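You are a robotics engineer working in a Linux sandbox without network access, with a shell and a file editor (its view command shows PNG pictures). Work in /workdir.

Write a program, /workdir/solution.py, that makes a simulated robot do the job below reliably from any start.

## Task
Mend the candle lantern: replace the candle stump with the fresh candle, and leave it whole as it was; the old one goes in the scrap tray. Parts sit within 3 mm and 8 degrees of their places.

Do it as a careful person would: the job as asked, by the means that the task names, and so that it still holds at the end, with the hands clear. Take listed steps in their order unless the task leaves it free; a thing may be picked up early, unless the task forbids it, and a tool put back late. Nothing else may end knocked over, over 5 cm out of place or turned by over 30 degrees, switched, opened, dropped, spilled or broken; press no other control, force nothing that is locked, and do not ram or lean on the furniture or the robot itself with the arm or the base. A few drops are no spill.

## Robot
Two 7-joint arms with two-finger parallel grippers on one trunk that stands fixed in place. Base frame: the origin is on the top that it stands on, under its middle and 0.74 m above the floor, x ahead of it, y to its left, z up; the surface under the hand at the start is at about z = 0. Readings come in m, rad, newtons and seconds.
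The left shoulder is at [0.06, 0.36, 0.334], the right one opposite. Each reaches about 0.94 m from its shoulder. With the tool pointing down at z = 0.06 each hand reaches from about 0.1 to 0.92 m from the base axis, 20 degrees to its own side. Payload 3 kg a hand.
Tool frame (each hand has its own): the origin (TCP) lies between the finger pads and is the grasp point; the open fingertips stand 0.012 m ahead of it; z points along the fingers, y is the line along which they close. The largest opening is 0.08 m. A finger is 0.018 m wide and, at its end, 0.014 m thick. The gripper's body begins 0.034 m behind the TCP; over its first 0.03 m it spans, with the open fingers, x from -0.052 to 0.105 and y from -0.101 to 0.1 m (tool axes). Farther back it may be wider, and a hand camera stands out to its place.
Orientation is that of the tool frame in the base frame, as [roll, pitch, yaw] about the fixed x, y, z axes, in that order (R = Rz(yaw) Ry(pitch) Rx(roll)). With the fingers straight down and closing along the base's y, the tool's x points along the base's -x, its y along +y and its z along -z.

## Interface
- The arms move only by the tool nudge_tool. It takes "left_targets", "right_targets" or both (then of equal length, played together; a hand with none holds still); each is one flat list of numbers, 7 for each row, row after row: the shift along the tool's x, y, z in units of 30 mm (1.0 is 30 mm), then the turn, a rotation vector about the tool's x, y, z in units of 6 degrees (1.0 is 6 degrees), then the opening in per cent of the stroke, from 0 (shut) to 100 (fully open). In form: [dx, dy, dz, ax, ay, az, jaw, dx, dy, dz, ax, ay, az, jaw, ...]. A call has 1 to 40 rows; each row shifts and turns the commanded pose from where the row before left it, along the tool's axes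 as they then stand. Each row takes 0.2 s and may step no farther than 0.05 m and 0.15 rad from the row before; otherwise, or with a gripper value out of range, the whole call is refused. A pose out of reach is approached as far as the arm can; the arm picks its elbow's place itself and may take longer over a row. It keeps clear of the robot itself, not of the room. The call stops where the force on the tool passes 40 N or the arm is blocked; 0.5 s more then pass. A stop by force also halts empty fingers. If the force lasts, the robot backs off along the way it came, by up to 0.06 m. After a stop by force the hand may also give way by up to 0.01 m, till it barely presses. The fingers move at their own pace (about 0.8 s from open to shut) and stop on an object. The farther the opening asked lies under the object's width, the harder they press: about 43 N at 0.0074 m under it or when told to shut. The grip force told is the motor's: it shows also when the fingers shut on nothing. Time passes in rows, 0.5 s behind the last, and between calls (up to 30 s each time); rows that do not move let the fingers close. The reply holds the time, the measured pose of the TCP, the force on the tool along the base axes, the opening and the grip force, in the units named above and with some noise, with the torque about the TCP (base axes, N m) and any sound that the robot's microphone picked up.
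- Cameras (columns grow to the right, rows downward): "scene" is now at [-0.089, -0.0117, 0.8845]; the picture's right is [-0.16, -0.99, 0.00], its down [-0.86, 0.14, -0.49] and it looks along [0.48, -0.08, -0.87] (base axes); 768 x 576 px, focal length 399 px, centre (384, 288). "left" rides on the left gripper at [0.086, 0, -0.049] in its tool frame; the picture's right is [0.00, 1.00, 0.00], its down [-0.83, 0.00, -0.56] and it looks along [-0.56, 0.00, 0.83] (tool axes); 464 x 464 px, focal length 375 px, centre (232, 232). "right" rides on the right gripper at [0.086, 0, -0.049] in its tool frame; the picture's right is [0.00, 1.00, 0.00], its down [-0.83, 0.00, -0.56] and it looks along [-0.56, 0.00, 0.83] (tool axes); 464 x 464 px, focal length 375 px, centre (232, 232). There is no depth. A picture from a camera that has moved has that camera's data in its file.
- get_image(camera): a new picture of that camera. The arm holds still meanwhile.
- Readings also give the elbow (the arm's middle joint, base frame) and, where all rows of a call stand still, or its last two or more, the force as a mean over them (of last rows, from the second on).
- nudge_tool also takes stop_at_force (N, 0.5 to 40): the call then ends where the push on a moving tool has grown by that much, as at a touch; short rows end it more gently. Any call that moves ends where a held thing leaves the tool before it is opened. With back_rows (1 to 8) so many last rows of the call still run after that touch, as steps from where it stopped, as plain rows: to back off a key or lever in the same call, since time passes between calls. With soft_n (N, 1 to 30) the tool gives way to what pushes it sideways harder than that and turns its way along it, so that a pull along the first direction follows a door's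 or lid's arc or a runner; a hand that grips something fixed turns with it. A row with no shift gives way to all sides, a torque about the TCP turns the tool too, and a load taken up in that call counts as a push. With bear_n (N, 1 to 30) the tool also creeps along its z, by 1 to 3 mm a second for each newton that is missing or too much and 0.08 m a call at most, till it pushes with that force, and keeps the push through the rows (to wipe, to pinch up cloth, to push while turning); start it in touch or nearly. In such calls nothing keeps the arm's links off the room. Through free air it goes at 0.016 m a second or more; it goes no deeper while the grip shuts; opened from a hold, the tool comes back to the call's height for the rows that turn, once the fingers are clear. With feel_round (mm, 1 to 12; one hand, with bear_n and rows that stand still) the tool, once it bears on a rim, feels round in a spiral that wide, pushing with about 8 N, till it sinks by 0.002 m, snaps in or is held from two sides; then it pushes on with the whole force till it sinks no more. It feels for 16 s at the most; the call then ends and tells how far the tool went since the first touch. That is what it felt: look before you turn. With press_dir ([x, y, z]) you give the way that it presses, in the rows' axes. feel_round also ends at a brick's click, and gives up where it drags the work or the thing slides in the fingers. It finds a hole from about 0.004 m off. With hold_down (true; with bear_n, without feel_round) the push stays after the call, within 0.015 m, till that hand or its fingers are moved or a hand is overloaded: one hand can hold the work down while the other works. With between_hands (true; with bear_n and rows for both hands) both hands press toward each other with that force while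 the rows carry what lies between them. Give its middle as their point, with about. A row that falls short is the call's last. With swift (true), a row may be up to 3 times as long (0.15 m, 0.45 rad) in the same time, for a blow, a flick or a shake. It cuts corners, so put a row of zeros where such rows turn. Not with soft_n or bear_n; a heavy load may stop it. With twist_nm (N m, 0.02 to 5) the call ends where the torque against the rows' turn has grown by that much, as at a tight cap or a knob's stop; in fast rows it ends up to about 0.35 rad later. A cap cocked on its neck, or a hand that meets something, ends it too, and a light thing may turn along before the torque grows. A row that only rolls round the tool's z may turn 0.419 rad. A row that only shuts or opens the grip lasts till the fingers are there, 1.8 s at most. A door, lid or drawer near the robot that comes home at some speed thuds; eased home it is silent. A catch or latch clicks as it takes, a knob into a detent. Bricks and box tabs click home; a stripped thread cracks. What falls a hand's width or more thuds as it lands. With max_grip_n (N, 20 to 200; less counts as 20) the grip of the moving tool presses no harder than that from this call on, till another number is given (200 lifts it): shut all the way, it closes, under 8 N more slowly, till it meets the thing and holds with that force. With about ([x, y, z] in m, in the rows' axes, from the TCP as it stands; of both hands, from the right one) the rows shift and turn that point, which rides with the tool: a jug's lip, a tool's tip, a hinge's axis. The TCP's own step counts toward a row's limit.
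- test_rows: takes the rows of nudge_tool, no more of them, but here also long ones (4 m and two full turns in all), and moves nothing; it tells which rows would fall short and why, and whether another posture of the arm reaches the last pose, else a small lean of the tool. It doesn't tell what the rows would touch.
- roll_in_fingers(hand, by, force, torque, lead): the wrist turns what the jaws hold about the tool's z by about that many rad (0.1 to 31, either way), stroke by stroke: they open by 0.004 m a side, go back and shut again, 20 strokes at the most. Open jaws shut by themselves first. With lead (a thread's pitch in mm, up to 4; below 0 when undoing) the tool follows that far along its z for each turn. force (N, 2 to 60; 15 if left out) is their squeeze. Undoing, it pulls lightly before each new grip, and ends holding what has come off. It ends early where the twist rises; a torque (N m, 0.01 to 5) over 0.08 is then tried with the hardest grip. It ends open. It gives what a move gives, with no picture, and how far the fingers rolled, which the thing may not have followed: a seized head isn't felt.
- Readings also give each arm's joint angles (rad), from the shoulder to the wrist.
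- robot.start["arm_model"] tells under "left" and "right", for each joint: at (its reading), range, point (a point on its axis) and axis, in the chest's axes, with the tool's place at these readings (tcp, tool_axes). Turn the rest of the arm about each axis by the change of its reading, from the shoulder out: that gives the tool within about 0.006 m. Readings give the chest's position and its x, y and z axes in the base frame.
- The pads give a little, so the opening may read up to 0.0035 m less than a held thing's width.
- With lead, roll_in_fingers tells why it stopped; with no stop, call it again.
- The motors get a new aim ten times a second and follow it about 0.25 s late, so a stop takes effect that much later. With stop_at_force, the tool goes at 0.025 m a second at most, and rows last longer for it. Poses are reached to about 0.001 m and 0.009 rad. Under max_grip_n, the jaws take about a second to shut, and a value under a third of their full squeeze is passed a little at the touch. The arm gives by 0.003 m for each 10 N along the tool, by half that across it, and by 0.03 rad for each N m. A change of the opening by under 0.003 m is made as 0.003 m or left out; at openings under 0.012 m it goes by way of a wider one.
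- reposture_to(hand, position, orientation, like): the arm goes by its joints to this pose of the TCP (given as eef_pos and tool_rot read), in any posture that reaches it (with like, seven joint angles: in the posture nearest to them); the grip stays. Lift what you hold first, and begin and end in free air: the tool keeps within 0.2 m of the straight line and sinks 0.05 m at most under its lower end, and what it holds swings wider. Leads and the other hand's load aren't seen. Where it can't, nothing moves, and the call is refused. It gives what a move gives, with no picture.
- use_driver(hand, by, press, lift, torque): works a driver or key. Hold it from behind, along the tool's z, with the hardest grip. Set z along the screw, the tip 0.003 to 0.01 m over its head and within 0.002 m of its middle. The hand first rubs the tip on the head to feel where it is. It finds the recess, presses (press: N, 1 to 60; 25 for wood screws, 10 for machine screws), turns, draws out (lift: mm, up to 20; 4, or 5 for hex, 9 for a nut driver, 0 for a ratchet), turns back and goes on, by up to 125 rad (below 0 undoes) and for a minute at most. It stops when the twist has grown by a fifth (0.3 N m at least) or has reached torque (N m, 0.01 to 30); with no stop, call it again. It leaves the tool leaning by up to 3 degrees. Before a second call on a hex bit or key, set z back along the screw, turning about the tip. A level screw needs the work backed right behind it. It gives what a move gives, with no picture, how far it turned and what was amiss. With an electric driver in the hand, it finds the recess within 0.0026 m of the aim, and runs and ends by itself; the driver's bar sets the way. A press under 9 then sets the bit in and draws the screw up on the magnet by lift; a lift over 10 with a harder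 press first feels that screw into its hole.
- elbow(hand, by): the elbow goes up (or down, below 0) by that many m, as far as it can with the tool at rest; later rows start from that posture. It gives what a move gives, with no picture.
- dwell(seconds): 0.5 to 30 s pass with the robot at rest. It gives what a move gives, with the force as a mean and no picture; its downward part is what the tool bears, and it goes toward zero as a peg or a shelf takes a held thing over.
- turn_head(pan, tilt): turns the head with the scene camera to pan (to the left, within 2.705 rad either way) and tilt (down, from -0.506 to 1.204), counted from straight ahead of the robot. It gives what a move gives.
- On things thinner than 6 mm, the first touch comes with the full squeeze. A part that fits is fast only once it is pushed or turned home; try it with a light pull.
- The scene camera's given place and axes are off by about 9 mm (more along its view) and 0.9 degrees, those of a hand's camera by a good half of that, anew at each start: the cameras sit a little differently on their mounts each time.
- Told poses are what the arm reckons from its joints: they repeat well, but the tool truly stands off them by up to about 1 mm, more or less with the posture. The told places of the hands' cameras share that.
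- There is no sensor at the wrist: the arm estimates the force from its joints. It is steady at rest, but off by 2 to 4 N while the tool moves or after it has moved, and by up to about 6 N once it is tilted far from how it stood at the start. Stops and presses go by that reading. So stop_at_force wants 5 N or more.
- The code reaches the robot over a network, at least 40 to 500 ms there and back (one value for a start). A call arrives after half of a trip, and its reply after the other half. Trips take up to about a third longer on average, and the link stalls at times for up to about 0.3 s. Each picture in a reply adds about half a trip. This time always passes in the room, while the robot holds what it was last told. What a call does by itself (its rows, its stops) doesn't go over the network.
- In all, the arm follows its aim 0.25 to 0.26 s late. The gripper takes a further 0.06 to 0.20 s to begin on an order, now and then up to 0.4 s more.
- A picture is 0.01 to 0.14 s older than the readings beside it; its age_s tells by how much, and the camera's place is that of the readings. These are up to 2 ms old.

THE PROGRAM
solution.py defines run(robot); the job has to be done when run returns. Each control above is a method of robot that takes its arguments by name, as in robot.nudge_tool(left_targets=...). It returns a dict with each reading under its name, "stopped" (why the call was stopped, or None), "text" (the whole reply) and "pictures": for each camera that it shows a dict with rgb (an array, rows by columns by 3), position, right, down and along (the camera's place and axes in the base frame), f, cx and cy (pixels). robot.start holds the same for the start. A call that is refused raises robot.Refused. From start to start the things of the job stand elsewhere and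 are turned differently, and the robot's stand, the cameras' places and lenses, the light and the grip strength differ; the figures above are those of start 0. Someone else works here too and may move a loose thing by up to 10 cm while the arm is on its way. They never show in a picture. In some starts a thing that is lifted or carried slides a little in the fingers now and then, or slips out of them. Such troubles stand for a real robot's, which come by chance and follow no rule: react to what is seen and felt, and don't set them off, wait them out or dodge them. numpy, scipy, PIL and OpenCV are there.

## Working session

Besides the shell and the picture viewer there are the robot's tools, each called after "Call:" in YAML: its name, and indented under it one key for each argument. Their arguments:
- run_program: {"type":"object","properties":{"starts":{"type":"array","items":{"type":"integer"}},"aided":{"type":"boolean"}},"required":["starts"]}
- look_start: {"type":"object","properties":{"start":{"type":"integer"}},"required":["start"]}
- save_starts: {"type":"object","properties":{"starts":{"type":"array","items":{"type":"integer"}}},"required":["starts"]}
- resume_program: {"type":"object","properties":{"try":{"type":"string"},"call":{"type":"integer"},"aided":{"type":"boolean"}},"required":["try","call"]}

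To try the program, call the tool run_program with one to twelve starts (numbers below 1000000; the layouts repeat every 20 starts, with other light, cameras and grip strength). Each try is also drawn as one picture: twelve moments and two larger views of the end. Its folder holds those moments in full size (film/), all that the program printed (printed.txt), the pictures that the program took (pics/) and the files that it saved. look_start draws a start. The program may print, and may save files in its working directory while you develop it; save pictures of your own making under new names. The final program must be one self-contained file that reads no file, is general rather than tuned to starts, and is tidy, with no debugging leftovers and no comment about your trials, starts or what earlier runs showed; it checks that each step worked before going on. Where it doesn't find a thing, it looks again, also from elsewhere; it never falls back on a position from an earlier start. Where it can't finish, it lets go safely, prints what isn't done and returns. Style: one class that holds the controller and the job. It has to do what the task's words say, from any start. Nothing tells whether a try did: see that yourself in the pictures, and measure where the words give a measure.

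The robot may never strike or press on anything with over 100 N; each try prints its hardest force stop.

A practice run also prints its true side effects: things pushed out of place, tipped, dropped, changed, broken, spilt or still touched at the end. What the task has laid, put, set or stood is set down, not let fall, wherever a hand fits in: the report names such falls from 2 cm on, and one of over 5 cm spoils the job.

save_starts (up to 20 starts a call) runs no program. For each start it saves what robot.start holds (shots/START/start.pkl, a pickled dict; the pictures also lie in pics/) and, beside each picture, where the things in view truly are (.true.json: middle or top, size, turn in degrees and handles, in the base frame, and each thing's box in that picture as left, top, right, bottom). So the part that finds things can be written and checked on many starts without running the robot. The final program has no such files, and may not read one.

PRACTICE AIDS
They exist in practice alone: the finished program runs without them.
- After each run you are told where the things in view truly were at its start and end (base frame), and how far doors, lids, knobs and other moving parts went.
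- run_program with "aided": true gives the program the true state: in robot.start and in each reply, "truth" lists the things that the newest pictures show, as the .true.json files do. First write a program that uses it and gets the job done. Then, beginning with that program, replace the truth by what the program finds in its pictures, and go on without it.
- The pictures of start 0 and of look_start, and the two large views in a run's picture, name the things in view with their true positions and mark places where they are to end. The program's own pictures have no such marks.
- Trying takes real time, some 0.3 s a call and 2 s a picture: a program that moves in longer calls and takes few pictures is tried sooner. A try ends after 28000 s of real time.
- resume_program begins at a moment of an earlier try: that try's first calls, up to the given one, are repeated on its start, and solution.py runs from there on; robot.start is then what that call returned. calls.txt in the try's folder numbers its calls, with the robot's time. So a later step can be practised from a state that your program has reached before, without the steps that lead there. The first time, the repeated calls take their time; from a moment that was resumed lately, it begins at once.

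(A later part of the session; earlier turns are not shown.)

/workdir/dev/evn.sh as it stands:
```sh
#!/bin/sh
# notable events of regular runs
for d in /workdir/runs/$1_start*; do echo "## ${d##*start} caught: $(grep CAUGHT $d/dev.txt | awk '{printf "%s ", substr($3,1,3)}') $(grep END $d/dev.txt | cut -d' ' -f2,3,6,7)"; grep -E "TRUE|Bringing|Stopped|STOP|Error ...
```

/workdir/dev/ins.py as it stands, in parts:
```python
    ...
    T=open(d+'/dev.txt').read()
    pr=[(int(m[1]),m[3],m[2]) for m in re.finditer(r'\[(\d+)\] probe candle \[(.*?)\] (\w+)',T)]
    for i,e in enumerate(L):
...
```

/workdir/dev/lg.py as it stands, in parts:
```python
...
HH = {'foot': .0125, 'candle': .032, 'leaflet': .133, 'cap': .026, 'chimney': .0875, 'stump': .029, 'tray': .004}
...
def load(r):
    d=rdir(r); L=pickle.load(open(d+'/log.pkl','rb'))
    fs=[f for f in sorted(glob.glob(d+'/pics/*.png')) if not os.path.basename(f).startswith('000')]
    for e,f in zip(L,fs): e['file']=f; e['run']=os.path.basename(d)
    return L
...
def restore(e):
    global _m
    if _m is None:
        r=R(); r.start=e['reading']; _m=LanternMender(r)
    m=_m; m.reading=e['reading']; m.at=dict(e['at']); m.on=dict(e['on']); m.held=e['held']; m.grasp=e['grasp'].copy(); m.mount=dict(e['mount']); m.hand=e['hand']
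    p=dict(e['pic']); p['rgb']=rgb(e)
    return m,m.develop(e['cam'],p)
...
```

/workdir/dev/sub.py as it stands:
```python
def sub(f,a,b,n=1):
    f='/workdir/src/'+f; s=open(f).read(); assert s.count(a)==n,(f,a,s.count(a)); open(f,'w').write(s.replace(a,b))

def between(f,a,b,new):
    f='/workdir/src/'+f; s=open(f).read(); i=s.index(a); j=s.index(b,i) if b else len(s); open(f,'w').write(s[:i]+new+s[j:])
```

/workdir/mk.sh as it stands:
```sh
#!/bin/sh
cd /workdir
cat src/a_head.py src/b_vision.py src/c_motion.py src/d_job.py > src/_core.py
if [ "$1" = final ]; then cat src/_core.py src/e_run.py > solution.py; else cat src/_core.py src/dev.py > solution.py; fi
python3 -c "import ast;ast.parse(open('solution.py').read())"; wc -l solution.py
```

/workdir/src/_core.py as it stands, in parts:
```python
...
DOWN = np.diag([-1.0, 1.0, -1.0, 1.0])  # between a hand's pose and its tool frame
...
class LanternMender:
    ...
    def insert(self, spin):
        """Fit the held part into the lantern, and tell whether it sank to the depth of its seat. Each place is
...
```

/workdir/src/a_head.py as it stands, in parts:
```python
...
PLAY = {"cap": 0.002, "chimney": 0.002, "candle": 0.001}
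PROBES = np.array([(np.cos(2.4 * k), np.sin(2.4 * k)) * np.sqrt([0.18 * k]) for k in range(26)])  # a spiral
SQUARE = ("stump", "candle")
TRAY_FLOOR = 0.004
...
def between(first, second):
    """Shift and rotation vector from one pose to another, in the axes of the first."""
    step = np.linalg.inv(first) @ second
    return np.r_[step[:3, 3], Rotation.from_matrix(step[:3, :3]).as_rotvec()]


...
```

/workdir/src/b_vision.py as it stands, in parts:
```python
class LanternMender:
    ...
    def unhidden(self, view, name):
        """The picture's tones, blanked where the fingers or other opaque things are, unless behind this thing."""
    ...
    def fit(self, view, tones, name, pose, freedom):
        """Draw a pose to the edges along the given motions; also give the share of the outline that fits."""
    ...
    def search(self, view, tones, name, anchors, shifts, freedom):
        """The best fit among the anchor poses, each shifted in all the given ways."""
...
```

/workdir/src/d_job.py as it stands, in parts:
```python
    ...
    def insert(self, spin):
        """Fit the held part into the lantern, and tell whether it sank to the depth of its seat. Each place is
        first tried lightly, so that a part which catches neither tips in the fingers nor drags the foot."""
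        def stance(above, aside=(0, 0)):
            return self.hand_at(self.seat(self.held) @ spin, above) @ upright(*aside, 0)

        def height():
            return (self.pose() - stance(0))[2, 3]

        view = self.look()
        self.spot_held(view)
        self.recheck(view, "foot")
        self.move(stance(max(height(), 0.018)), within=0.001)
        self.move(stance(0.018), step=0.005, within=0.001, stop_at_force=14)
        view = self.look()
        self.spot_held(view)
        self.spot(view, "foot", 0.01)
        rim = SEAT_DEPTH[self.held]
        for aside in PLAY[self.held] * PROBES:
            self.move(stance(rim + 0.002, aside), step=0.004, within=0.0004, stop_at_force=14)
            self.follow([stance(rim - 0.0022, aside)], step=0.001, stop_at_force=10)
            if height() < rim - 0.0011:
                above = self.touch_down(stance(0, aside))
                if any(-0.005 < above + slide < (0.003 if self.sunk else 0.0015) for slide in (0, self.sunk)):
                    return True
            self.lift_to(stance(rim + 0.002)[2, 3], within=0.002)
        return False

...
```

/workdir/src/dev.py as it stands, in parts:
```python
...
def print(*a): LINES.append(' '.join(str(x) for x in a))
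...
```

```bash
cd /workdir && timeout 100 dev/evn.sh 027 150 10;  awk '/== candle/{f=1} f' runs/027_start1000/dev.txt | cut -c1-150 | sed -n 2,14p; awk '/== candle/{f=1} f' runs/027_start1000/dev.txt | grep -E "probe|touch" | sed 's/probe candle//; s/  */ /g' | cut -c1-90 | tr '\n' ';' | cut -c1-1500; echo; awk '/== cap -> foot/{f=1} f' runs/027_start1007/dev.txt | cut -c1-170 | grep -E "foot|held"
```

```text
## 1000 caught: can can can can can can can can can can can can can can can can can can can can can chi chi  calls 367 t 540.4
 [280] MOVE chimney [ 441. -155. 88.] -> [ 439. -126. 88.] yaw 0 tilt 0 0 
 [281] MOVE chimney [ 439. -126. 88.] -> [434. -78. 88.] yaw 0 tilt 0 0 
chimney to the foot: the chimney has moved by 0.078 m.
## 1007 caught: can can chi chi chi chi chi  calls 263 t 391.3
 [166] t=274.9 STOP stopped in row 6 (left hand): the held thing left the tool; z 0.2011 gap 0.0
 [166] SLIDE chimney [ -1.1 0. -69.3] -> [ 29.5 -23.9 -113.2] yaw -4 tilt 0 0 
## 1009 caught:  calls 201 t 316.9
## 1011 caught: can can can can  calls 246 t 414.2
 [37] SLIDE cap [ -0.7 -0.4 -23.1] -> [ -0.8 -0.4 -29.4] yaw 0 tilt 0 0 
   [105] ['look_round', 'find'] spot candle True [0.93] err [ 0.8  0.  -0. ] yaw 0.4 tilt 0.0/0 z=0.320
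   [108] ['pick', 'pick'] spot candle True [0.95] err [1.3 0.9 0. ] yaw 0.8 tilt 0.0/0 z=0.113
   [111] ['pick', 'pick'] spot candle True [0.84] err [1.8 0.7 0. ] yaw 0.9 tilt 0.0/0 z=0.038
   [116] held candle [0.8, 0.79, 0.8, 0.78, 0.25] d=[0.  0.6 0. ] err [1.3 0.2 0.3] yaw -0.3 tilt 0.1/0 gap 0.05
   [116] picked  candle left gap 0.05 [  0.1   0.6 -37.8] q [ 0.   0.   0.3  2.9 -0.1  0.2  0. ]
   [118] held candle [0.52, 0.52, 0.5, 0.32, 0.49] d=[0.  0.5 0. ] err [-0.3 -1.5 -0.2] yaw -0.1 tilt 0.3/0 gap 0.05
   [118] ['insert', 'insert'] spot foot True [0.81] err [ 0.3 -0.2 -0.5] yaw 1.0 tilt 0.0/0 z=0.099
   [121] held candle [0.51, 0.51, 0.51, 0.19, 0.26] d=[ 0.  -0.3  0. ] err [-0.8 -1.6  0.8] yaw -0.1 tilt 0.2/0 gap 0.05
   [121] ['insert', 'insert'] spot foot True [0.92] err [ 0.3 -0.1 -0.5] yaw 0.7 tilt 0.0/0 z=0.072
   [126] probe candle [ 0.6 -0.1  1.7] CAUGHT
   [133] probe candle [0.2 0.7 2.4] CAUGHT
   [139] probe candle [0.  0.  2.1] CAUGHT
   [146] probe candle [ 0.4 -0.1  1.9] CAUGHT
 [126] [ 0.6 -0.1 1.7] CAUGHT; [133] [0.2 0.7 2.4] CAUGHT; [139] [0. 0. 2.1] CAUGHT; [146] [ 0.4 -0.1 1.9] CAUGHT; [152] [0.4 0.7 1.6] CAUGHT; [159] [-0.1 -0.3 2.1] CAUGHT; [166] [ 0.6 -0.4 2.2] CAUGHT; [172] [-0.4 0.3 1.9] CAUGHT; [179] [0.1 0.5 2. ] CAUGHT; [186] [ 0.2 -0.3 1.8] CAUGHT; [193] [0.3 0.3 2.2] CAUGHT; [200] [ 0.4 -0.1 1.9] CAUGHT; [207] [-0.1 0.6 1.6] CAUGHT; [214] [ 0.3 -0.1 1.5] CAUGHT; [221] [0.2 0.1 2.2] CAUGHT; [228] [0.2 0.1 2.5] CAUGHT; [235] [ 0.3 -0.1 2.6] CAUGHT; [241] [0.3 0.3 1.2] CAUGHT; [248] [-0.5 0.2 2.2] CAUGHT; [255] [-0.3 0.3 2.2] CAUGHT; [262] [ 0.4 -0.1 2.5] CAUGHT; [268] [ 0.7 0. -0.1] FREE; [270] touch 0.3 candle err [ -1.9 -3.7 -16.7] yaw -0.2 tilt 0.1/0 at [249.7 0. 53.8] xy o; [310] probe chimney [ 0.2 -0.1 1.6] CAUGHT; [316] probe chimney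 [0.4 0.2 2.6] CAUGHT; [322] probe chimney [ 0.7 -0.1 0.6] FREE; [324] touch 0.5 chimney err [ -1.7 -3. -18. ] yaw 42.8 tilt 0.1/0 at [250.6 1.4 172.9] xy; [358] probe cap [-0.2 -0. -0.9] FREE; [360] touch -0.1 cap err [ 0.4 -0.7 -18.1] yaw 42.9 tilt 0.1/0 at [251.5 1.1 231.6] xy of;

== cap -> foot call 229 t=346.4 real 165
   [242] held cap [0.92, 0.92, 0.92, 0.25, 0.18] d=[0. 0. 0.] err [ 0.1 -0.3 -0.4] yaw 12.0 tilt 0.1/1 gap 0.015
   [244] held cap [0.93, 0.93, 0.93, 0.23, 0.17] d=[0. 0. 0.] err [ 0.4  0.3 -0.6] yaw 11.8 tilt 0.4/0 gap 0.015
   [244] ['insert', 'insert'] spot foot True [0.49, 0.49, 0.14, 0.15, 0.13, 92, 92] err [ 0.9  0.8 -0.5] yaw -0.1 tilt 0.0/0 z=0.262
   [249] held cap [0.93, 0.93, 0.93, 0.25, 0.18] d=[0. 0. 0.] err [-0.3 -0.5 -0.2] yaw 11.8 tilt 0.3/0 gap 0.015
   [249] ['insert', 'insert'] spot foot True [0.55, 0.55, 102, 102] err [ 0.8  0.8 -0.5] yaw -0.1 tilt 0.0/0 z=0.249
   [261] ['look_round', 'find'] spot foot True [0.67] err [ 1.3 -0.1 -0.5] yaw -0.1 tilt 0.0/0 z=0.333
```

```bash
cd /workdir && cat > dev/rel.py <<'E'
import sys; sys.path.insert(0,'/workdir/dev')
from lg import *
R_={}
for d in sorted(sum([glob.glob(f'/workdir/runs/{r}_start*') for r in sys.argv[1:]],[])):
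    L=load(d); seen=set()
    for i,e in enumerate(L[:-1]):
        n=e['held']
        if n and n not in seen and e['where'][0]=='insert' and L[i-1]['where'][0]=='insert' and 'foot' in e['truth'] and n in e['truth']:
            T=open(d+'/dev.txt').read()
            import re
            a=re.search(rf"\[{e['n']}\] held {n} .* err \[(.*?)\] yaw (\S+)",T); b=re.search(rf"\[{e['n']}\] .*spot foot True .* err \[(.*?)\] yaw (\S+)",T)
            if not(a and b): continue
            seen.add(n); r=e['reading'][e['hand']+'_tool_rot']; P=Rotation.from_euler('xyz',r).as_matrix()@DOWN[:3,:3]
            ea,eb=(np.array(q[1].split(),float)@P for q in (a,b))
            R_.setdefault((n,e['hand']),[]).append(np.r_[ea[:2],eb[:2],(ea-eb)[:2],float(a[2])-float(b[2]),ea[2]])
for k,v in sorted(R_.items()):
    v=np.array(v); print(k,len(v),'mean',v.mean(0),'sd',v.std(0))
E
timeout 300 python3 dev/rel.py 019 022 023 024 027
```

```text
('candle', 'left') 21 mean [ 2.07  0.5   0.21  0.37  1.86  0.13 -0.07  0.77] sd [5.52 0.72 0.73 0.73 5.28 0.32 0.55 3.18]
('candle', 'right') 27 mean [ 0.18 -0.08 -0.13 -0.14  0.31  0.06  0.09 -0.  ] sd [0.89 0.69 0.76 0.78 0.64 0.43 0.66 0.7 ]
('cap', 'left') 27 mean [ 0.08  0.07 -0.19  0.16  0.27 -0.08 13.83 -0.11] sd [ 0.69  0.44  0.85  0.71  0.68  0.63 23.73  0.26]
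('cap', 'right') 18 mean [-0.01  0.03 -0.32 -0.23  0.3   0.26 14.67 -0.04] sd [ 1.    0.3   0.88  0.76  0.59  0.71 13.88  0.35]
('chimney', 'left') 25 mean [ 0.68 -0.05 -0.17  0.13  0.86 -0.19 12.77 -0.29] sd [ 1.44  0.56  0.83  0.7   1.25  0.66 23.82  1.49]
('chimney', 'right') 21 mean [-0.02 -0.23 -0.41 -0.19  0.39 -0.04 15.8  -0.09] sd [ 0.98  0.6   0.73  0.92  0.91  1.11 14.41  0.42]
```

```bash
cd /workdir && python3 - <<'E'
import sys; sys.path.insert(0,'/workdir/dev')
from sub import *
between('a_head.py','PLAY =','SQUARE =','''# A seat is felt for along a spiral, scaled along and across the finger pads.
SPIRAL = np.array([(np.cos(2.4 * k), np.sin(2.4 * k)) * np.sqrt([0.18 * k]) for k in range(26)])
SPIRAL_SCALE = {"cap": (0.002, 0.002), "chimney": (0.002, 0.002), "candle": (0.0012, 0.0008)}
''')
sub('d_job.py','for aside in PLAY[self.held] * PROBES:','for aside in SPIRAL * SPIRAL_SCALE[self.held]:')
E
./mk.sh final; awk 'length>120{print FILENAME": "FNR": "length}' solution.py; grep -c "PLAY\|PROBES" solution.py; python3 -c "exec(open('solution.py').read())"
```

```text
1034 solution.py
0
```

Call:
run_program:
  starts: [2012,2013,2014,2015,2016,2017,2018,2019,2020,2027,2023,2030]
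  aided: false

```text
start 2012: the program ran to its end; ended at 388 s after 215 calls; force stops 0; side effects: none; picture: runs/028_start2012/film.png
truly, at the start (base frame, m): lantern foot middle [0.353, -0.066, 0.013], turned -98.0 degrees; fresh candle middle [0.38, 0.349, 0.032], turned 177.0 degrees; glass chimney middle [0.353, -0.066, 0.104], turned -98.0 degrees; smoke cap middle [0.353, -0.066, 0.209], turned -98.0 degrees; candle stump middle [0.353, -0.066, 0.045], turned -98.0 degrees; scrap tray top [0.31, -0.31, 0.004], turned -90.0 degrees; leaflet middle [0.643, -0.021, 0.133], turned -95.0 degrees
truly, at the end (base frame, m): lantern foot middle [0.353, -0.066, 0.013], turned -98.0 degrees; fresh candle middle [0.353, -0.066, 0.048], turned 82.0 degrees; glass chimney middle [0.354, -0.065, 0.104], turned -98.0 degrees; smoke cap middle [0.354, -0.066, 0.209], turned -97.0 degrees; candle stump middle [0.313, -0.309, 0.033], turned -164.0 degrees; scrap tray top [0.31, -0.31, 0.004], turned -90.0 degrees; leaflet middle [0.643, -0.021, 0.133], turned -95.0 degrees
The lantern is whole again with the fresh candle; the stump is in the scrap tray.

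start 2013: the program ran to its end; ended at 439 s after 229 calls; force stops 0; side effects: none; picture: runs/028_start2013/film.png
truly, at the start (base frame, m): lantern foot middle [0.308, -0.04, 0.013], turned -93.0 degrees; fresh candle middle [0.186, 0.185, 0.032], turned -143.0 degrees; glass chimney middle [0.308, -0.04, 0.104], turned -93.0 degrees; smoke cap middle [0.308, -0.04, 0.209], turned -93.0 degrees; candle stump middle [0.308, -0.04, 0.045], turned -93.0 degrees; scrap tray top [0.31, -0.36, 0.004], turned -90.0 degrees; leaflet middle [0.525, 0.082, 0.133], turned -92.0 degrees
truly, at the end (base frame, m): lantern foot middle [0.308, -0.04, 0.013], turned -93.0 degrees; fresh candle middle [0.308, -0.041, 0.048], turned 177.0 degrees; glass chimney middle [0.309, -0.039, 0.104], turned -94.0 degrees; smoke cap middle [0.308, -0.039, 0.209], turned -94.0 degrees; candle stump middle [0.312, -0.334, 0.033], turned -150.0 degrees; scrap tray top [0.31, -0.36, 0.004], turned -90.0 degrees; leaflet middle [0.525, 0.082, 0.133], turned -92.0 degrees
The lantern is whole again with the fresh candle; the stump is in the scrap tray.

start 2014: the program ran to its end; ended at 746 s after 467 calls; force stops 0; side effects: none; picture: runs/028_start2014/film.png
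truly, at the start (base frame, m): lantern foot middle [0.164, -0.001, 0.013], turned -84.0 degrees; fresh candle middle [0.363, 0.266, 0.032], turned -97.0 degrees; glass chimney middle [0.164, -0.001, 0.104], turned -84.0 degrees; smoke cap middle [0.164, -0.001, 0.209], turned -84.0 degrees; candle stump middle [0.164, -0.001, 0.045], turned -84.0 degrees; scrap tray top [0.31, -0.31, 0.004], turned -90.0 degrees; leaflet middle [0.572, 0.017, 0.133], turned -108.0 degrees
truly, at the end (base frame, m): lantern foot middle [0.164, 0.0, 0.013], turned -84.0 degrees; fresh candle middle [0.164, 0.0, 0.048], turned -174.0 degrees; glass chimney middle [0.166, -0.001, 0.104], turned -84.0 degrees; smoke cap middle [0.166, -0.002, 0.209], turned -84.0 degrees; candle stump middle [0.31, -0.31, 0.033], turned -75.0 degrees; scrap tray top [0.31, -0.31, 0.004], turned -90.0 degrees
The candle doesn't sink into its seat; taking a new grip.
The lantern is whole again with the fresh candle; the stump is in the scrap tray.

start 2015: the program ran to its end; ended at 917 s after 613 calls; force stops 0; side effects: none; picture: runs/028_start2015/film.png
truly, at the start (base frame, m): lantern foot middle [0.31, -0.167, 0.013], turned -25.0 degrees; fresh candle middle [0.109, 0.17, 0.032], turned 75.0 degrees; glass chimney middle [0.31, -0.167, 0.104], turned -25.0 degrees; smoke cap middle [0.31, -0.167, 0.209], turned -25.0 degrees; candle stump middle [0.31, -0.167, 0.045], turned -25.0 degrees; leaflet middle [0.565, -0.234, 0.133], turned -83.0 degrees; scrap tray middle [0.26, -0.41, 0.013], turned -90.0 degrees
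truly, at the end (base frame, m): lantern foot middle [0.348, -0.088, 0.013], turned -23.0 degrees; fresh candle middle [0.348, -0.088, 0.048], turned 67.0 degrees; glass chimney middle [0.349, -0.086, 0.104], turned -25.0 degrees; smoke cap middle [0.349, -0.087, 0.209], turned -25.0 degrees; candle stump middle [0.26, -0.375, 0.033], turned -45.0 degrees; scrap tray top [0.26, -0.41, 0.004], turned -90.0 degrees; leaflet middle [0.565, -0.234, 0.133], turned -83.0 degrees
Bringing the candle to the foot: the views of the foot don't agree.
Bringing the cap to the foot: the cap slipped out of the fingers.
Bringing the cap to the foot: the cap slipped out of the fingers.
The cap doesn't sink into its seat; taking a new grip.
The lantern is whole again with the fresh candle; the stump is in the scrap tray.

start 2016: the program ran to its end; ended at 460 s after 249 calls; force stops 0; side effects: none; picture: runs/028_start2016/film.png
truly, at the start (base frame, m): lantern foot middle [0.253, 0.132, 0.013], turned -114.0 degrees; fresh candle middle [0.332, 0.28, 0.032], turned 78.0 degrees; glass chimney middle [0.253, 0.132, 0.104], turned -114.0 degrees; smoke cap middle [0.253, 0.132, 0.209], turned -114.0 degrees; candle stump middle [0.253, 0.132, 0.045], turned -114.0 degrees; scrap tray top [0.31, -0.26, 0.004], turned -90.0 degrees
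truly, at the end (base frame, m): lantern foot middle [0.253, 0.132, 0.013], turned -114.0 degrees; fresh candle middle [0.254, 0.132, 0.048], turned 156.0 degrees; glass chimney middle [0.253, 0.133, 0.104], turned -113.0 degrees; smoke cap middle [0.253, 0.133, 0.209], turned -114.0 degrees; candle stump middle [0.312, -0.26, 0.033], turned -165.0 degrees; scrap tray top [0.31, -0.26, 0.004], turned -90.0 degrees
The lantern is whole again with the fresh candle; the stump is in the scrap tray.

start 2017: the program ran to its end; ended at 432 s after 206 calls; force stops 0; side effects: none; picture: runs/028_start2017/film.png
truly, at the start (base frame, m): lantern foot middle [0.326, 0.063, 0.013], turned -32.0 degrees; fresh candle middle [0.45, 0.389, 0.032], turned -110.0 degrees; glass chimney middle [0.326, 0.063, 0.104], turned -32.0 degrees; smoke cap middle [0.326, 0.063, 0.209], turned -32.0 degrees; candle stump middle [0.326, 0.063, 0.045], turned -32.0 degrees; scrap tray top [0.31, -0.26, 0.004], turned -90.0 degrees; leaflet middle [0.575, -0.07, 0.133], turned -103.0 degrees
truly, at the end (base frame, m): lantern foot middle [0.326, 0.063, 0.013], turned -32.0 degrees; fresh candle middle [0.326, 0.064, 0.048], turned 148.0 degrees; glass chimney middle [0.327, 0.063, 0.104], turned -33.0 degrees; smoke cap middle [0.327, 0.064, 0.209], turned -31.0 degrees; candle stump middle [0.312, -0.26, 0.033], turned -75.0 degrees; scrap tray top [0.31, -0.26, 0.004], turned -90.0 degrees; leaflet middle [0.575, -0.07, 0.133], turned -103.0 degrees
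Bringing the candle to the foot: the candle has moved by 0.082 m.
The lantern is whole again with the fresh candle; the stump is in the scrap tray.

start 2018: the program ran to its end; ended at 427 s after 260 calls; force stops 0; side effects: none; picture: runs/028_start2018/film.png
truly, at the start (base frame, m): lantern foot middle [0.223, 0.27, 0.013], turned -109.0 degrees; fresh candle middle [0.273, 0.013, 0.032], turned 144.0 degrees; glass chimney middle [0.223, 0.27, 0.104], turned -109.0 degrees; smoke cap middle [0.223, 0.27, 0.209], turned -109.0 degrees; candle stump middle [0.223, 0.27, 0.045], turned -109.0 degrees; scrap tray top [0.31, -0.21, 0.004], turned -90.0 degrees; leaflet middle [0.602, 0.075, 0.133], turned -71.0 degrees
truly, at the end (base frame, m): lantern foot middle [0.223, 0.27, 0.013], turned -109.0 degrees; fresh candle middle [0.223, 0.269, 0.048], turned 160.0 degrees; glass chimney middle [0.223, 0.269, 0.104], turned -109.0 degrees; smoke cap middle [0.223, 0.27, 0.209], turned 29.0 degrees; candle stump middle [0.311, -0.175, 0.033], turned 136.0 degrees; scrap tray top [0.31, -0.21, 0.004], turned -90.0 degrees
Bringing the cap to the foot: the cap has moved by 0.070 m.
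Bringing the cap to the foot: the right hand fell 0.160 m short.
The lantern is whole again with the fresh candle; the stump is in the scrap tray.

start 2019: the program ran to its end; ended at 468 s after 253 calls; force stops 0; side effects: none; picture: runs/028_start2019/film.png
truly, at the start (base frame, m): lantern foot middle [0.309, 0.109, 0.013], turned -42.0 degrees; fresh candle middle [0.336, 0.259, 0.032], turned -58.0 degrees; glass chimney middle [0.309, 0.109, 0.104], turned -42.0 degrees; smoke cap middle [0.309, 0.109, 0.209], turned -42.0 degrees; candle stump middle [0.309, 0.109, 0.045], turned -42.0 degrees; scrap tray top [0.26, -0.26, 0.004], turned -90.0 degrees; leaflet middle [0.58, 0.061, 0.133], turned -95.0 degrees
truly, at the end (base frame, m): lantern foot middle [0.309, 0.109, 0.013], turned -42.0 degrees; fresh candle middle [0.309, 0.109, 0.048], turned -43.0 degrees; glass chimney middle [0.309, 0.108, 0.104], turned -43.0 degrees; smoke cap middle [0.31, 0.107, 0.209], turned -43.0 degrees; candle stump middle [0.26, -0.261, 0.033], turned -16.0 degrees; scrap tray top [0.26, -0.26, 0.004], turned -90.0 degrees; leaflet middle [0.58, 0.061, 0.133], turned -95.0 degrees
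Bringing the chimney to the foot: the chimney slipped out of the fingers.
The lantern is whole again with the fresh candle; the stump is in the scrap tray.

start 2020: the program ran to its end; ended at 642 s after 490 calls; force stops 0; side effects: none; picture: runs/028_start2020/film.png
truly, at the start (base frame, m): lantern foot middle [0.251, 0.001, 0.013], turned -43.0 degrees; fresh candle middle [0.362, 0.24, 0.032], turned 156.0 degrees; glass chimney middle [0.251, 0.001, 0.104], turned -43.0 degrees; smoke cap middle [0.251, 0.001, 0.209], turned -43.0 degrees; candle stump middle [0.251, 0.001, 0.045], turned -43.0 degrees; scrap tray top [0.31, -0.36, 0.004], turned -90.0 degrees; leaflet middle [0.604, 0.012, 0.133], turned -72.0 degrees
truly, at the end (base frame, m): lantern foot middle [0.251, 0.001, 0.013], turned -43.0 degrees; fresh candle middle [0.251, 0.001, 0.048], turned 48.0 degrees; glass chimney middle [0.251, 0.0, 0.104], turned -42.0 degrees; smoke cap middle [0.252, 0.001, 0.209], turned -33.0 degrees; candle stump middle [0.311, -0.335, 0.033], turned -61.0 degrees; scrap tray top [0.31, -0.36, 0.004], turned -90.0 degrees
The cap doesn't sink into its seat; taking a new grip.
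The lantern is whole again with the fresh candle; the stump is in the scrap tray.

start 2027: the program ran to its end; ended at 467 s after 246 calls; force stops 0; side effects: none; picture: runs/028_start2027/film.png
truly, at the start (base frame, m): lantern foot middle [0.322, -0.012, 0.013], turned -102.0 degrees; fresh candle middle [0.345, 0.255, 0.032], turned -117.0 degrees; glass chimney middle [0.322, -0.012, 0.104], turned -102.0 degrees; smoke cap middle [0.322, -0.012, 0.209], turned -102.0 degrees; candle stump middle [0.322, -0.012, 0.045], turned -102.0 degrees; scrap tray top [0.31, -0.31, 0.004], turned -90.0 degrees; leaflet middle [0.564, 0.026, 0.133], turned -89.0 degrees
truly, at the end (base frame, m): lantern foot middle [0.324, -0.012, 0.013], turned -101.0 degrees; fresh candle middle [0.324, -0.013, 0.048], turned -101.0 degrees; glass chimney middle [0.323, -0.01, 0.104], turned -101.0 degrees; smoke cap middle [0.323, -0.011, 0.209], turned -101.0 degrees; candle stump middle [0.314, -0.309, 0.033], turned -168.0 degrees; scrap tray top [0.31, -0.31, 0.004], turned -90.0 degrees; leaflet middle [0.564, 0.026, 0.133], turned -89.0 degrees
Bringing the stump to the tray: the stump slipped out of the fingers.
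The lantern is whole again with the fresh candle; the stump is in the scrap tray.

start 2023: the program ran to its end; ended at 520 s after 294 calls; force stops 0; side effects: none; picture: runs/028_start2023/film.png
truly, at the start (base frame, m): lantern foot middle [0.211, 0.102, 0.013], turned -108.0 degrees; fresh candle middle [0.34, 0.306, 0.032], turned -11.0 degrees; glass chimney middle [0.211, 0.102, 0.104], turned -108.0 degrees; smoke cap middle [0.211, 0.102, 0.209], turned -108.0 degrees; candle stump middle [0.211, 0.102, 0.045], turned -108.0 degrees; scrap tray top [0.26, -0.26, 0.004], turned -90.0 degrees; leaflet middle [0.57, 0.098, 0.133], turned -93.0 degrees
truly, at the end (base frame, m): lantern foot middle [0.211, 0.102, 0.013], turned -108.0 degrees; fresh candle middle [0.21, 0.102, 0.048], turned 71.0 degrees; glass chimney middle [0.209, 0.102, 0.104], turned -108.0 degrees; smoke cap middle [0.21, 0.102, 0.209], turned -108.0 degrees; candle stump middle [0.262, -0.26, 0.033], turned 104.0 degrees; scrap tray top [0.26, -0.26, 0.004], turned -90.0 degrees
The lantern is whole again with the fresh candle; the stump is in the scrap tray.

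start 2030: the program ran to its end; ended at 441 s after 223 calls; force stops 0; side effects: none; picture: runs/028_start2030/film.png
truly, at the start (base frame, m): lantern foot middle [0.176, -0.106, 0.013], turned -114.0 degrees; fresh candle middle [0.316, 0.174, 0.032], turned -78.0 degrees; glass chimney middle [0.176, -0.106, 0.104], turned -114.0 degrees; smoke cap middle [0.176, -0.106, 0.209], turned -114.0 degrees; candle stump middle [0.176, -0.106, 0.045], turned -114.0 degrees; scrap tray top [0.26, -0.41, 0.004], turned -90.0 degrees; leaflet middle [0.524, -0.14, 0.133], turned -109.0 degrees
truly, at the end (base frame, m): lantern foot middle [0.176, -0.106, 0.013], turned -114.0 degrees; fresh candle middle [0.177, -0.106, 0.048], turned 157.0 degrees; glass chimney middle [0.177, -0.106, 0.104], turned -116.0 degrees; smoke cap middle [0.176, -0.106, 0.209], turned -110.0 degrees; candle stump middle [0.259, -0.375, 0.033], turned -45.0 degrees; scrap tray top [0.26, -0.41, 0.004], turned -90.0 degrees
Bringing the chimney to the foot: the chimney slipped out of the fingers.
The lantern is whole again with the fresh candle; the stump is in the scrap tray.
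```

```bash
cd /workdir && cp solution.py final_v2.py; for s in 2020 2014 2015; do echo "# $s"; awk '{c=substr($4,1,1); if(c=="g") printf " %s:", $1; else printf "%s", c}' runs/028_start$s/calls.txt | cut -c1-1100; echo; done
```

```text
# 2020
nnrnnrt 8:rnnn 13:n 15:n 17:n 19:n 21:n 23:n 25:nn 28:nn 31:nnnn 36:rnn 40:ndnnnnn 48:n 50:nn 53:nn 56:nnnn 61:n 63:ndnnnn 70:n 72:rn 75:n 77:nn 80:nnn 84:nnnn 89:nn 92:ndndnnnnn 102:n 104:nn 107:nn 110:nnnnn 116:n 118:nn 121:nnnnndnnnnnndnnnnnnnnndnnnnnndnnnnnnndnnnn 164:nnr 168:nn 171:nn 174:nnnn 179:n 181:nnn 185:nnnnnndnnnn 197:rn 200:rnnn 205:nn 208:nnnn 213:nn 216:nn 219:nnnndndnnnnnnndndnnnnnnndndnnnnnnndndnnnnnnndndnnnnnnndndnnnnnnndndnnnnnnndndnnnnnndndnnnnnnndndnnnnnnndndnnnnnnndndnnnnnnndndnnnnnnnnnnnnndndnnnnnnnnnnnnndndnnnnnndnnnnnnndndnnnnnndnnnnnnnnnnnnndndnnnnnnnnnnnnnnnnndndnnnnnnnnn 447:ndnnnnn 455:nnn 459:nn 462:nnnn 467:nn 470:nnnnn 476:nnnnnndnnnn 488:nn

# 2014
nnrnnt 7:rnnn 12:n 14:n 16:n 18:n 20:n 22:n 24:nn 27:nn 30:nnnnn 36:n 38:ndnnnnr 46:n 48:nn 51:nn 54:nnnn 59:nn 62:ndnnnn 69:n 71:rn 74:n 76:nn 79:nn 82:nnnn 87:nn 90:ndnnnn 97:n 99:nn 102:nnn 106:nnnnnnn 114:n 116:nnn 120:nnnnnnnnnnndnnnnnndnnnnnnnnnnnndnnnnnnnnnnnndnnnnnndnnnnnnndndnnnnnnndndnnnnnnndnnnnnnndndnnnnnnndndnnnnnnndnnnnnndnnnnnnndndnnnnnnndnnnnnnndnnnnnndnnnnnndnnnnnnndndnnnnnnndnnnnnndnnnnnnndnnnnnndnnnnnnndndnnn 329:ndnnnn 336:nn 339:nn 342:nnnn 347:n 349:nn 352:nnnnndnnnnnnnnnnnnnnnnnndnnnnnnnnnnnnndnnnn 396:nn 399:nn 402:nn 405:nnnnnnn 413:n 415:nnn 419:nnnnnndnnnn 431:n 433:nn 436:nn 439:nnnnnn 446:n 448:nnn 452:nnnnnndnnnn 464:nn

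# 2015
nnnrnnrt 9:rnnnr 15:n 17:n 19:n 21:rn 24:n 26:n 28:nn 31:nn 34:nnnnnnn 42:rnn 46:ndnnnnn 54:n 56:rnn 60:nnn 64:nnnnnnn 72:n 74:ndnnnn 81:n 83:rn 86:n 88:rnn 92:nn 95:nnnn 100:rnn 104:ndnnnnr 112:nnnrnnn 120:n 122:n 124:n 126:n 128:nnnrt 134:nrnn 139:n 141:n 143:nn 146:nn 149:nn 152:rnnnr 158:n 160:n 162:rnn 166:nnnn 171:nnnnnnn 179:nn 182:nnn 186:nnnnnndnnnn 198:nn 201:nn 204:nn 207:nnnn 212:n 214:nnnn 219:nnnnnndnnnn 231:nnrrnnnr 240:rnnn 245:nn 248:nnndnnnn 257:n 259:n 261:nnn 265:nn 268:nnnnnnn 276:ndnnnn 283:n 285:n 287:nnn 291:nn 294:nnnnnnn 302:n 304:nn 307:nnnnnndndnnnnnnndndnnnnnnndndnnnnnnndndnnnnnnndndnnnnnnndndnnnnnnndndnnnnnnndndnnnnnnndndnnnnnnndndnnnnnnndndnnnnnnndndnnnnnnndndnnnnnnndndnnnnnnndndnnnnndndnnnnnnndndnnnnnnndndnnnnnnndndnnnnnnndndnnnnnnndndnnnnnnndndnnnnnnndndnnnnnnndndnnnnnnndndnnnnnnndndnnnn 569:ndnnnnn 577:nnn 581:nn 584:nnnn 589:n 591:nnn 595:nnnnnnnnnndnnnn 611:nn
```

View /workdir/runs/028_start2015/film.png

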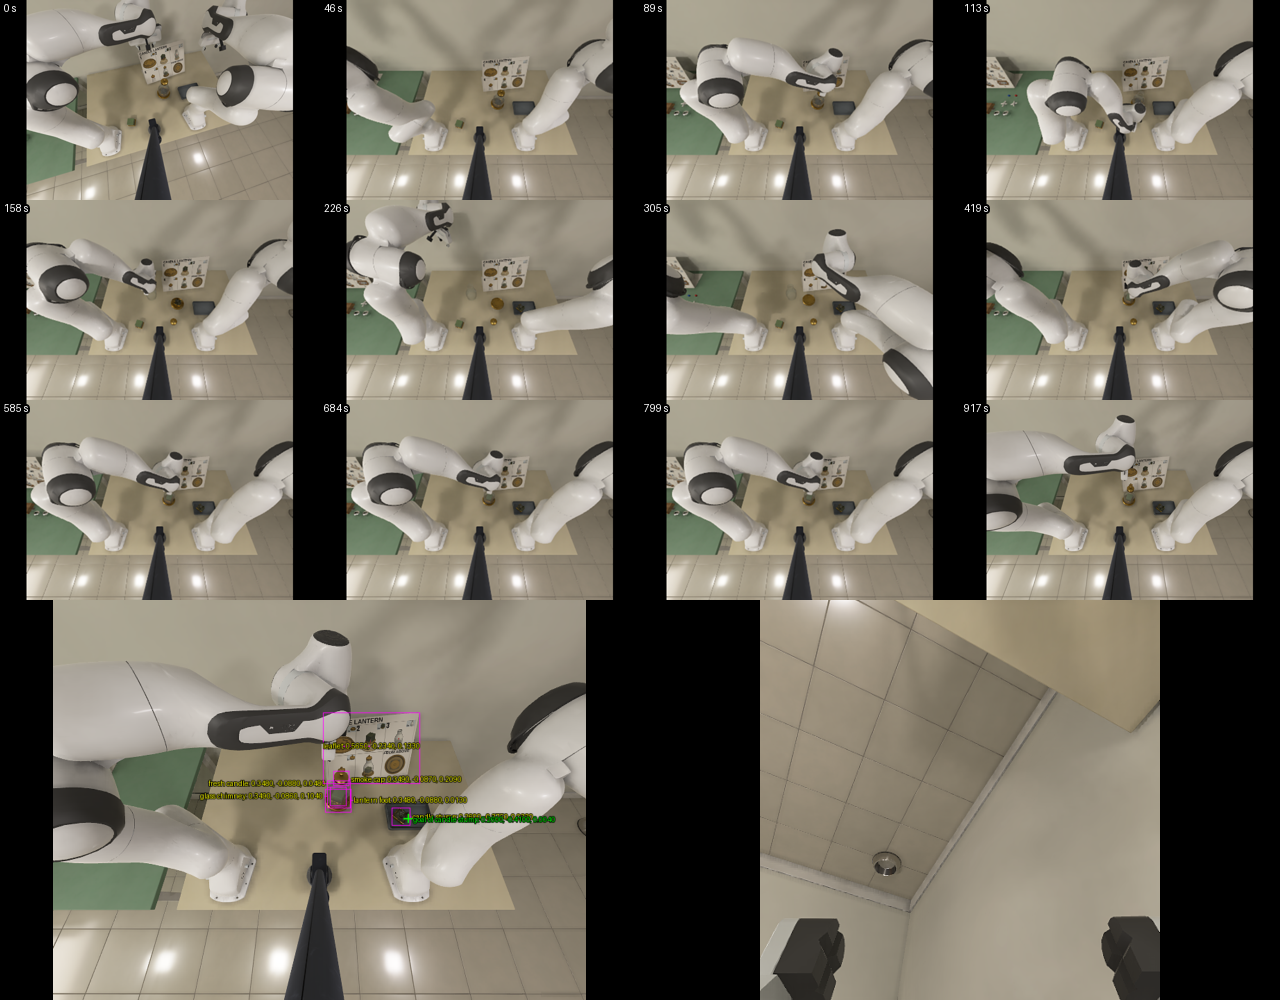

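```bash
cd /workdir && cat > dev/sl.py <<'E'
import sys; sys.path.insert(0,'/workdir/dev')
from lg import *
out={}
for d in sorted(sum([glob.glob(f'/workdir/runs/{r}_start*') for r in sys.argv[1:]],[])):
    L=load(d)
    for i,e in enumerate(L):
        n=e['held']
        if n in('cap','candle','chimney') and n in e['truth'] and e['truth'][n]['tilt']<3 and e['where'][0] in('insert','pick'):
            m,v=restore(e); b=m.at[n]; m.handled={'cap','chimney','candle','stump'}
            fr=np.array([[*0.003*m.grasp[1,:3],0,0,0],[0,0,0.002,0,0,0]])
            p,s=m.fit(v,m.unhidden(v,n),n,b,fr)
            true=e['truth'][n]['centre'][2]-HH[n]
            if abs(b[2,3]-true)<0.003 and s>0.4: out.setdefault((n,e['where'][0]),[]).append(((true-p[2,3])*1000,(b[2,3]-p[2,3])*1000,s))
for k,v in sorted(out.items()):
    v=np.array(v); print(k,len(v),'err pct',np.percentile(v[:,0],[0,5,50,95,100]),'apparent',np.percentile(v[:,1],[0,5,50,95,100]))
E
timeout 550 python3 dev/sl.py 023 024 027
```

```text
('candle', 'insert') 57 err pct [-1.42 -1.24  0.09  1.72  2.57] apparent [-1.9  -1.26  0.05  1.33  1.8 ]
('candle', 'pick') 27 err pct [-1.42 -1.21  0.09  0.75  0.91] apparent [-1.22 -1.03  0.06  0.51  1.01]
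('cap', 'insert') 56 err pct [-0.94 -0.66  0.09  0.99  1.55] apparent [-0.74 -0.65  0.05  1.16  1.64]
('cap', 'pick') 56 err pct [-0.86 -0.61  0.08  0.92  1.34] apparent [-0.98 -0.6   0.09  1.01  1.21]
('chimney', 'insert') 56 err pct [-2.01 -1.15  0.61  3.41  5.59] apparent [-1.61 -1.12  0.62  3.22  5.89]
('chimney', 'pick') 57 err pct [-2.16 -1.3   0.56  5.47  5.83] apparent [-1.56 -1.27  0.55  5.09  5.92]
```

```bash
cd /workdir && cmp solution.py final_v2.py && wc -l solution.py && ls && cat src/a_head.py
```

```text
1034 solution.py
dev
final_v1.py
final_v2.py
mk.sh
mkc.sh
mkx.sh
pics
runs
shots
solution.py
src
src_bak1
src_bak2
src_bak3
src_bak4
start0
"""Mend the candle lantern: cap and chimney off, stump to the scrap tray, fresh candle in, all back on.

Things are found by fitting the outlines of their shapes to the pictures. Poses are 4 x 4 matrices in
the base frame. A thing's origin is the middle of its underside. A hand's pose has its origin at the
TCP, with z up and x the way its camera looks.
"""
import cv2
import numpy as np
from scipy.ndimage import maximum_filter1d, uniform_filter1d
from scipy.optimize import least_squares, linprog
from scipy.spatial import KDTree
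from scipy.spatial.transform import Rotation

# Each shape is a list of convex pieces: material, corner radius, and rings of (half width, height)
# or (half length, half width, offset in y, height), all in mm. A piece of no material only takes up room.
ROUND = 1000
PAN = ("brass", 2.7, [(28.9, 0), (29.4, 16.3)])
SHAPES = {
    "foot": [("brass foot", ROUND, [(62.1, 0), (62.1, 11), (57, 16)]),
             ("brass foot", ROUND, [(53.4, 16), (53.4, 24.6)])],
    "chimney": [("glass", ROUND, [(48.5, 0), (48.5, 10), (51.5, 35), (52.2, 55), (50.2, 82), (26.5, 140)]),
                ("glass neck", ROUND, [(26.5, 140), (27.2, 175)])],
    "cap": [("brass", ROUND, [(22, 0), (22, 21)]), ("brass", ROUND, [(29, 8), (29, 11.5)]),
            ("brass", ROUND, [(29, 21), (29, 23), (18, 31), (5, 35)]),
            ("brass", ROUND, [(5, 35), (8, 39), (8, 48), (5, 51.6)])],
    "candle": [PAN, ("wax", 1, [(26.2, 16.3)]), ("wax", 0.5, [(24.8, 17), (24.8, 62.4)])],
    "stump": [("", 3, [(22, 17), (22, 58)]), PAN, ("soot", 1, [(26.2, 16.3)]),
              ("soot", 3, [(24.8, 17), (24, 33), (21, 48)])],
    "tray": [("steel", 9, [(99.5, 64.5, 0, 0), (100, 65, 0, 25)])],
    "leaflet": [("paper", 1, [(210, 96, 0, 0), (210, 2, 57, 265)])],
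    "finger": [("", 1, [(11, 17, 0, -13), (11, 17, 0, 25)])],
    "mast": [("", ROUND, [(35, 0), (20, 60), (20, 500)]), ("", 1, [(15, 30, -40, 0), (15, 30, -40, 60)])],
    "arm base": [("", ROUND, [(80, 0), (80, 500)])],
}
# Rows: yellowness, greenness and brightness, from the logarithms of red, green and blue.
TONES = np.array([[0.5, 0.5, -1], [-1, 1, 0], [1 / 3, 1 / 3, 1 / 3]], np.float32)
CEILING = 0.45  # a fourth tone is the yellowness, cut off this far above its median
# Weights on these tones that make a material stand out from the table by about 1.
CONTRAST = {"brass": (2.5, 0, 0, 0), "brass foot": (0, 0, 0, 3.5), "wax": (0, 5, 0, 0), "soot": (-1, 1.5, -0.8, 0),
            "steel": (-2, 0, -0.4, 0), "paper": (-10, 0, 0, 0), "glass": (-2, 2, -10, 0),
            "glass neck": (-10, 10, -3, 0)}

GRIP_HEIGHT = {"cap": 0.0485, "chimney": 0.157, "stump": 0.032, "candle": 0.038}
GRIP_WIDTH = {"cap": 0.015, "chimney": 0.053, "stump": 0.048, "candle": 0.050}
SEAT_HEIGHT = {"cap": 0.183, "chimney": 0.016, "stump": 0.016, "candle": 0.016}
SEAT_DEPTH = {"cap": 0.008, "chimney": 0.0086, "candle": 0.005}
CLEARANCE = {"cap": 0.024, "chimney": 0.034, "stump": 0.036, "candle": 0.036}  # over all that it could slide down
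# A seat is felt for along a spiral, scaled along and across the finger pads.
SPIRAL = np.array([(np.cos(2.4 * k), np.sin(2.4 * k)) * np.sqrt([0.18 * k]) for k in range(26)])
SPIRAL_SCALE = {"cap": (0.002, 0.002), "chimney": (0.002, 0.002), "candle": (0.0012, 0.0008)}
SQUARE = ("stump", "candle")
TRAY_FLOOR = 0.004
# Heights against the distance from the foot's axis, and against the distance outside the tray's edge.
FOOT_PROFILE = ((0.049, 0.05, 0.0534, 0.0535, 0.057, 0.062, 0.0621), (0.019, 0.0246, 0.0246, 0.016, 0.016, 0.011, 0))
TRAY_PROFILE = ((-0.005, -0.004, 0, 0.0001), (TRAY_FLOOR, 0.025, 0.025, 0))

REACH = (0.30, 0.78)  # from the shoulder's axis, with the fingers down
TWIST = (-2.7, 1.2)  # of the last joint
CRUISE = 0.32
HIGHEST = 0.49  # for moves across the table
# The hand as boxes that go on upward: x from, x to, half width, underside.
HAND_BOXES = ((-0.011, 0.011, 0.056, -0.013), (-0.04, 0.04, 0.101, 0.034), (-0.105, 0.052, 0.05, 0.034))
SHOULDER = {"left": np.array([0.06, 0.36]), "right": np.array([0.06, -0.36])}
SIDE = {"left": 1, "right": -1}
OTHER = {"left": "right", "right": "left"}
DOWN = np.diag([-1.0, 1.0, -1.0, 1.0])  # between a hand's pose and its tool frame


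def motion(vectors):
    """Poses from rows of a shift and a rotation vector."""
    vectors = np.asarray(vectors, float)
    poses = np.zeros(vectors.shape[:-1] + (4, 4))
    poses[..., :3, :3] = Rotation.from_rotvec(vectors[..., 3:]).as_matrix()
    poses[..., :3, 3] = vectors[..., :3]
    poses[..., 3, 3] = 1
    return poses


def between(first, second):
    """Shift and rotation vector from one pose to another, in the axes of the first."""
    step = np.linalg.inv(first) @ second
    return np.r_[step[:3, 3], Rotation.from_matrix(step[:3, :3]).as_rotvec()]


def upright(x, y, z, yaw=0.0):
    return motion([x, y, z, 0, 0, yaw])


def yaw_of(pose):
    return np.arctan2(pose[1, 0], pose[0, 0])


def apply(pose, points):
    return points @ pose[:3, :3].T + pose[:3, 3]


def wrap(angle, period=2 * np.pi):
    return (angle + period / 2) % period - period / 2


def grid(*axes):
    return np.stack(np.meshgrid(*axes, indexing="ij"), -1).reshape(-1, len(axes))
```

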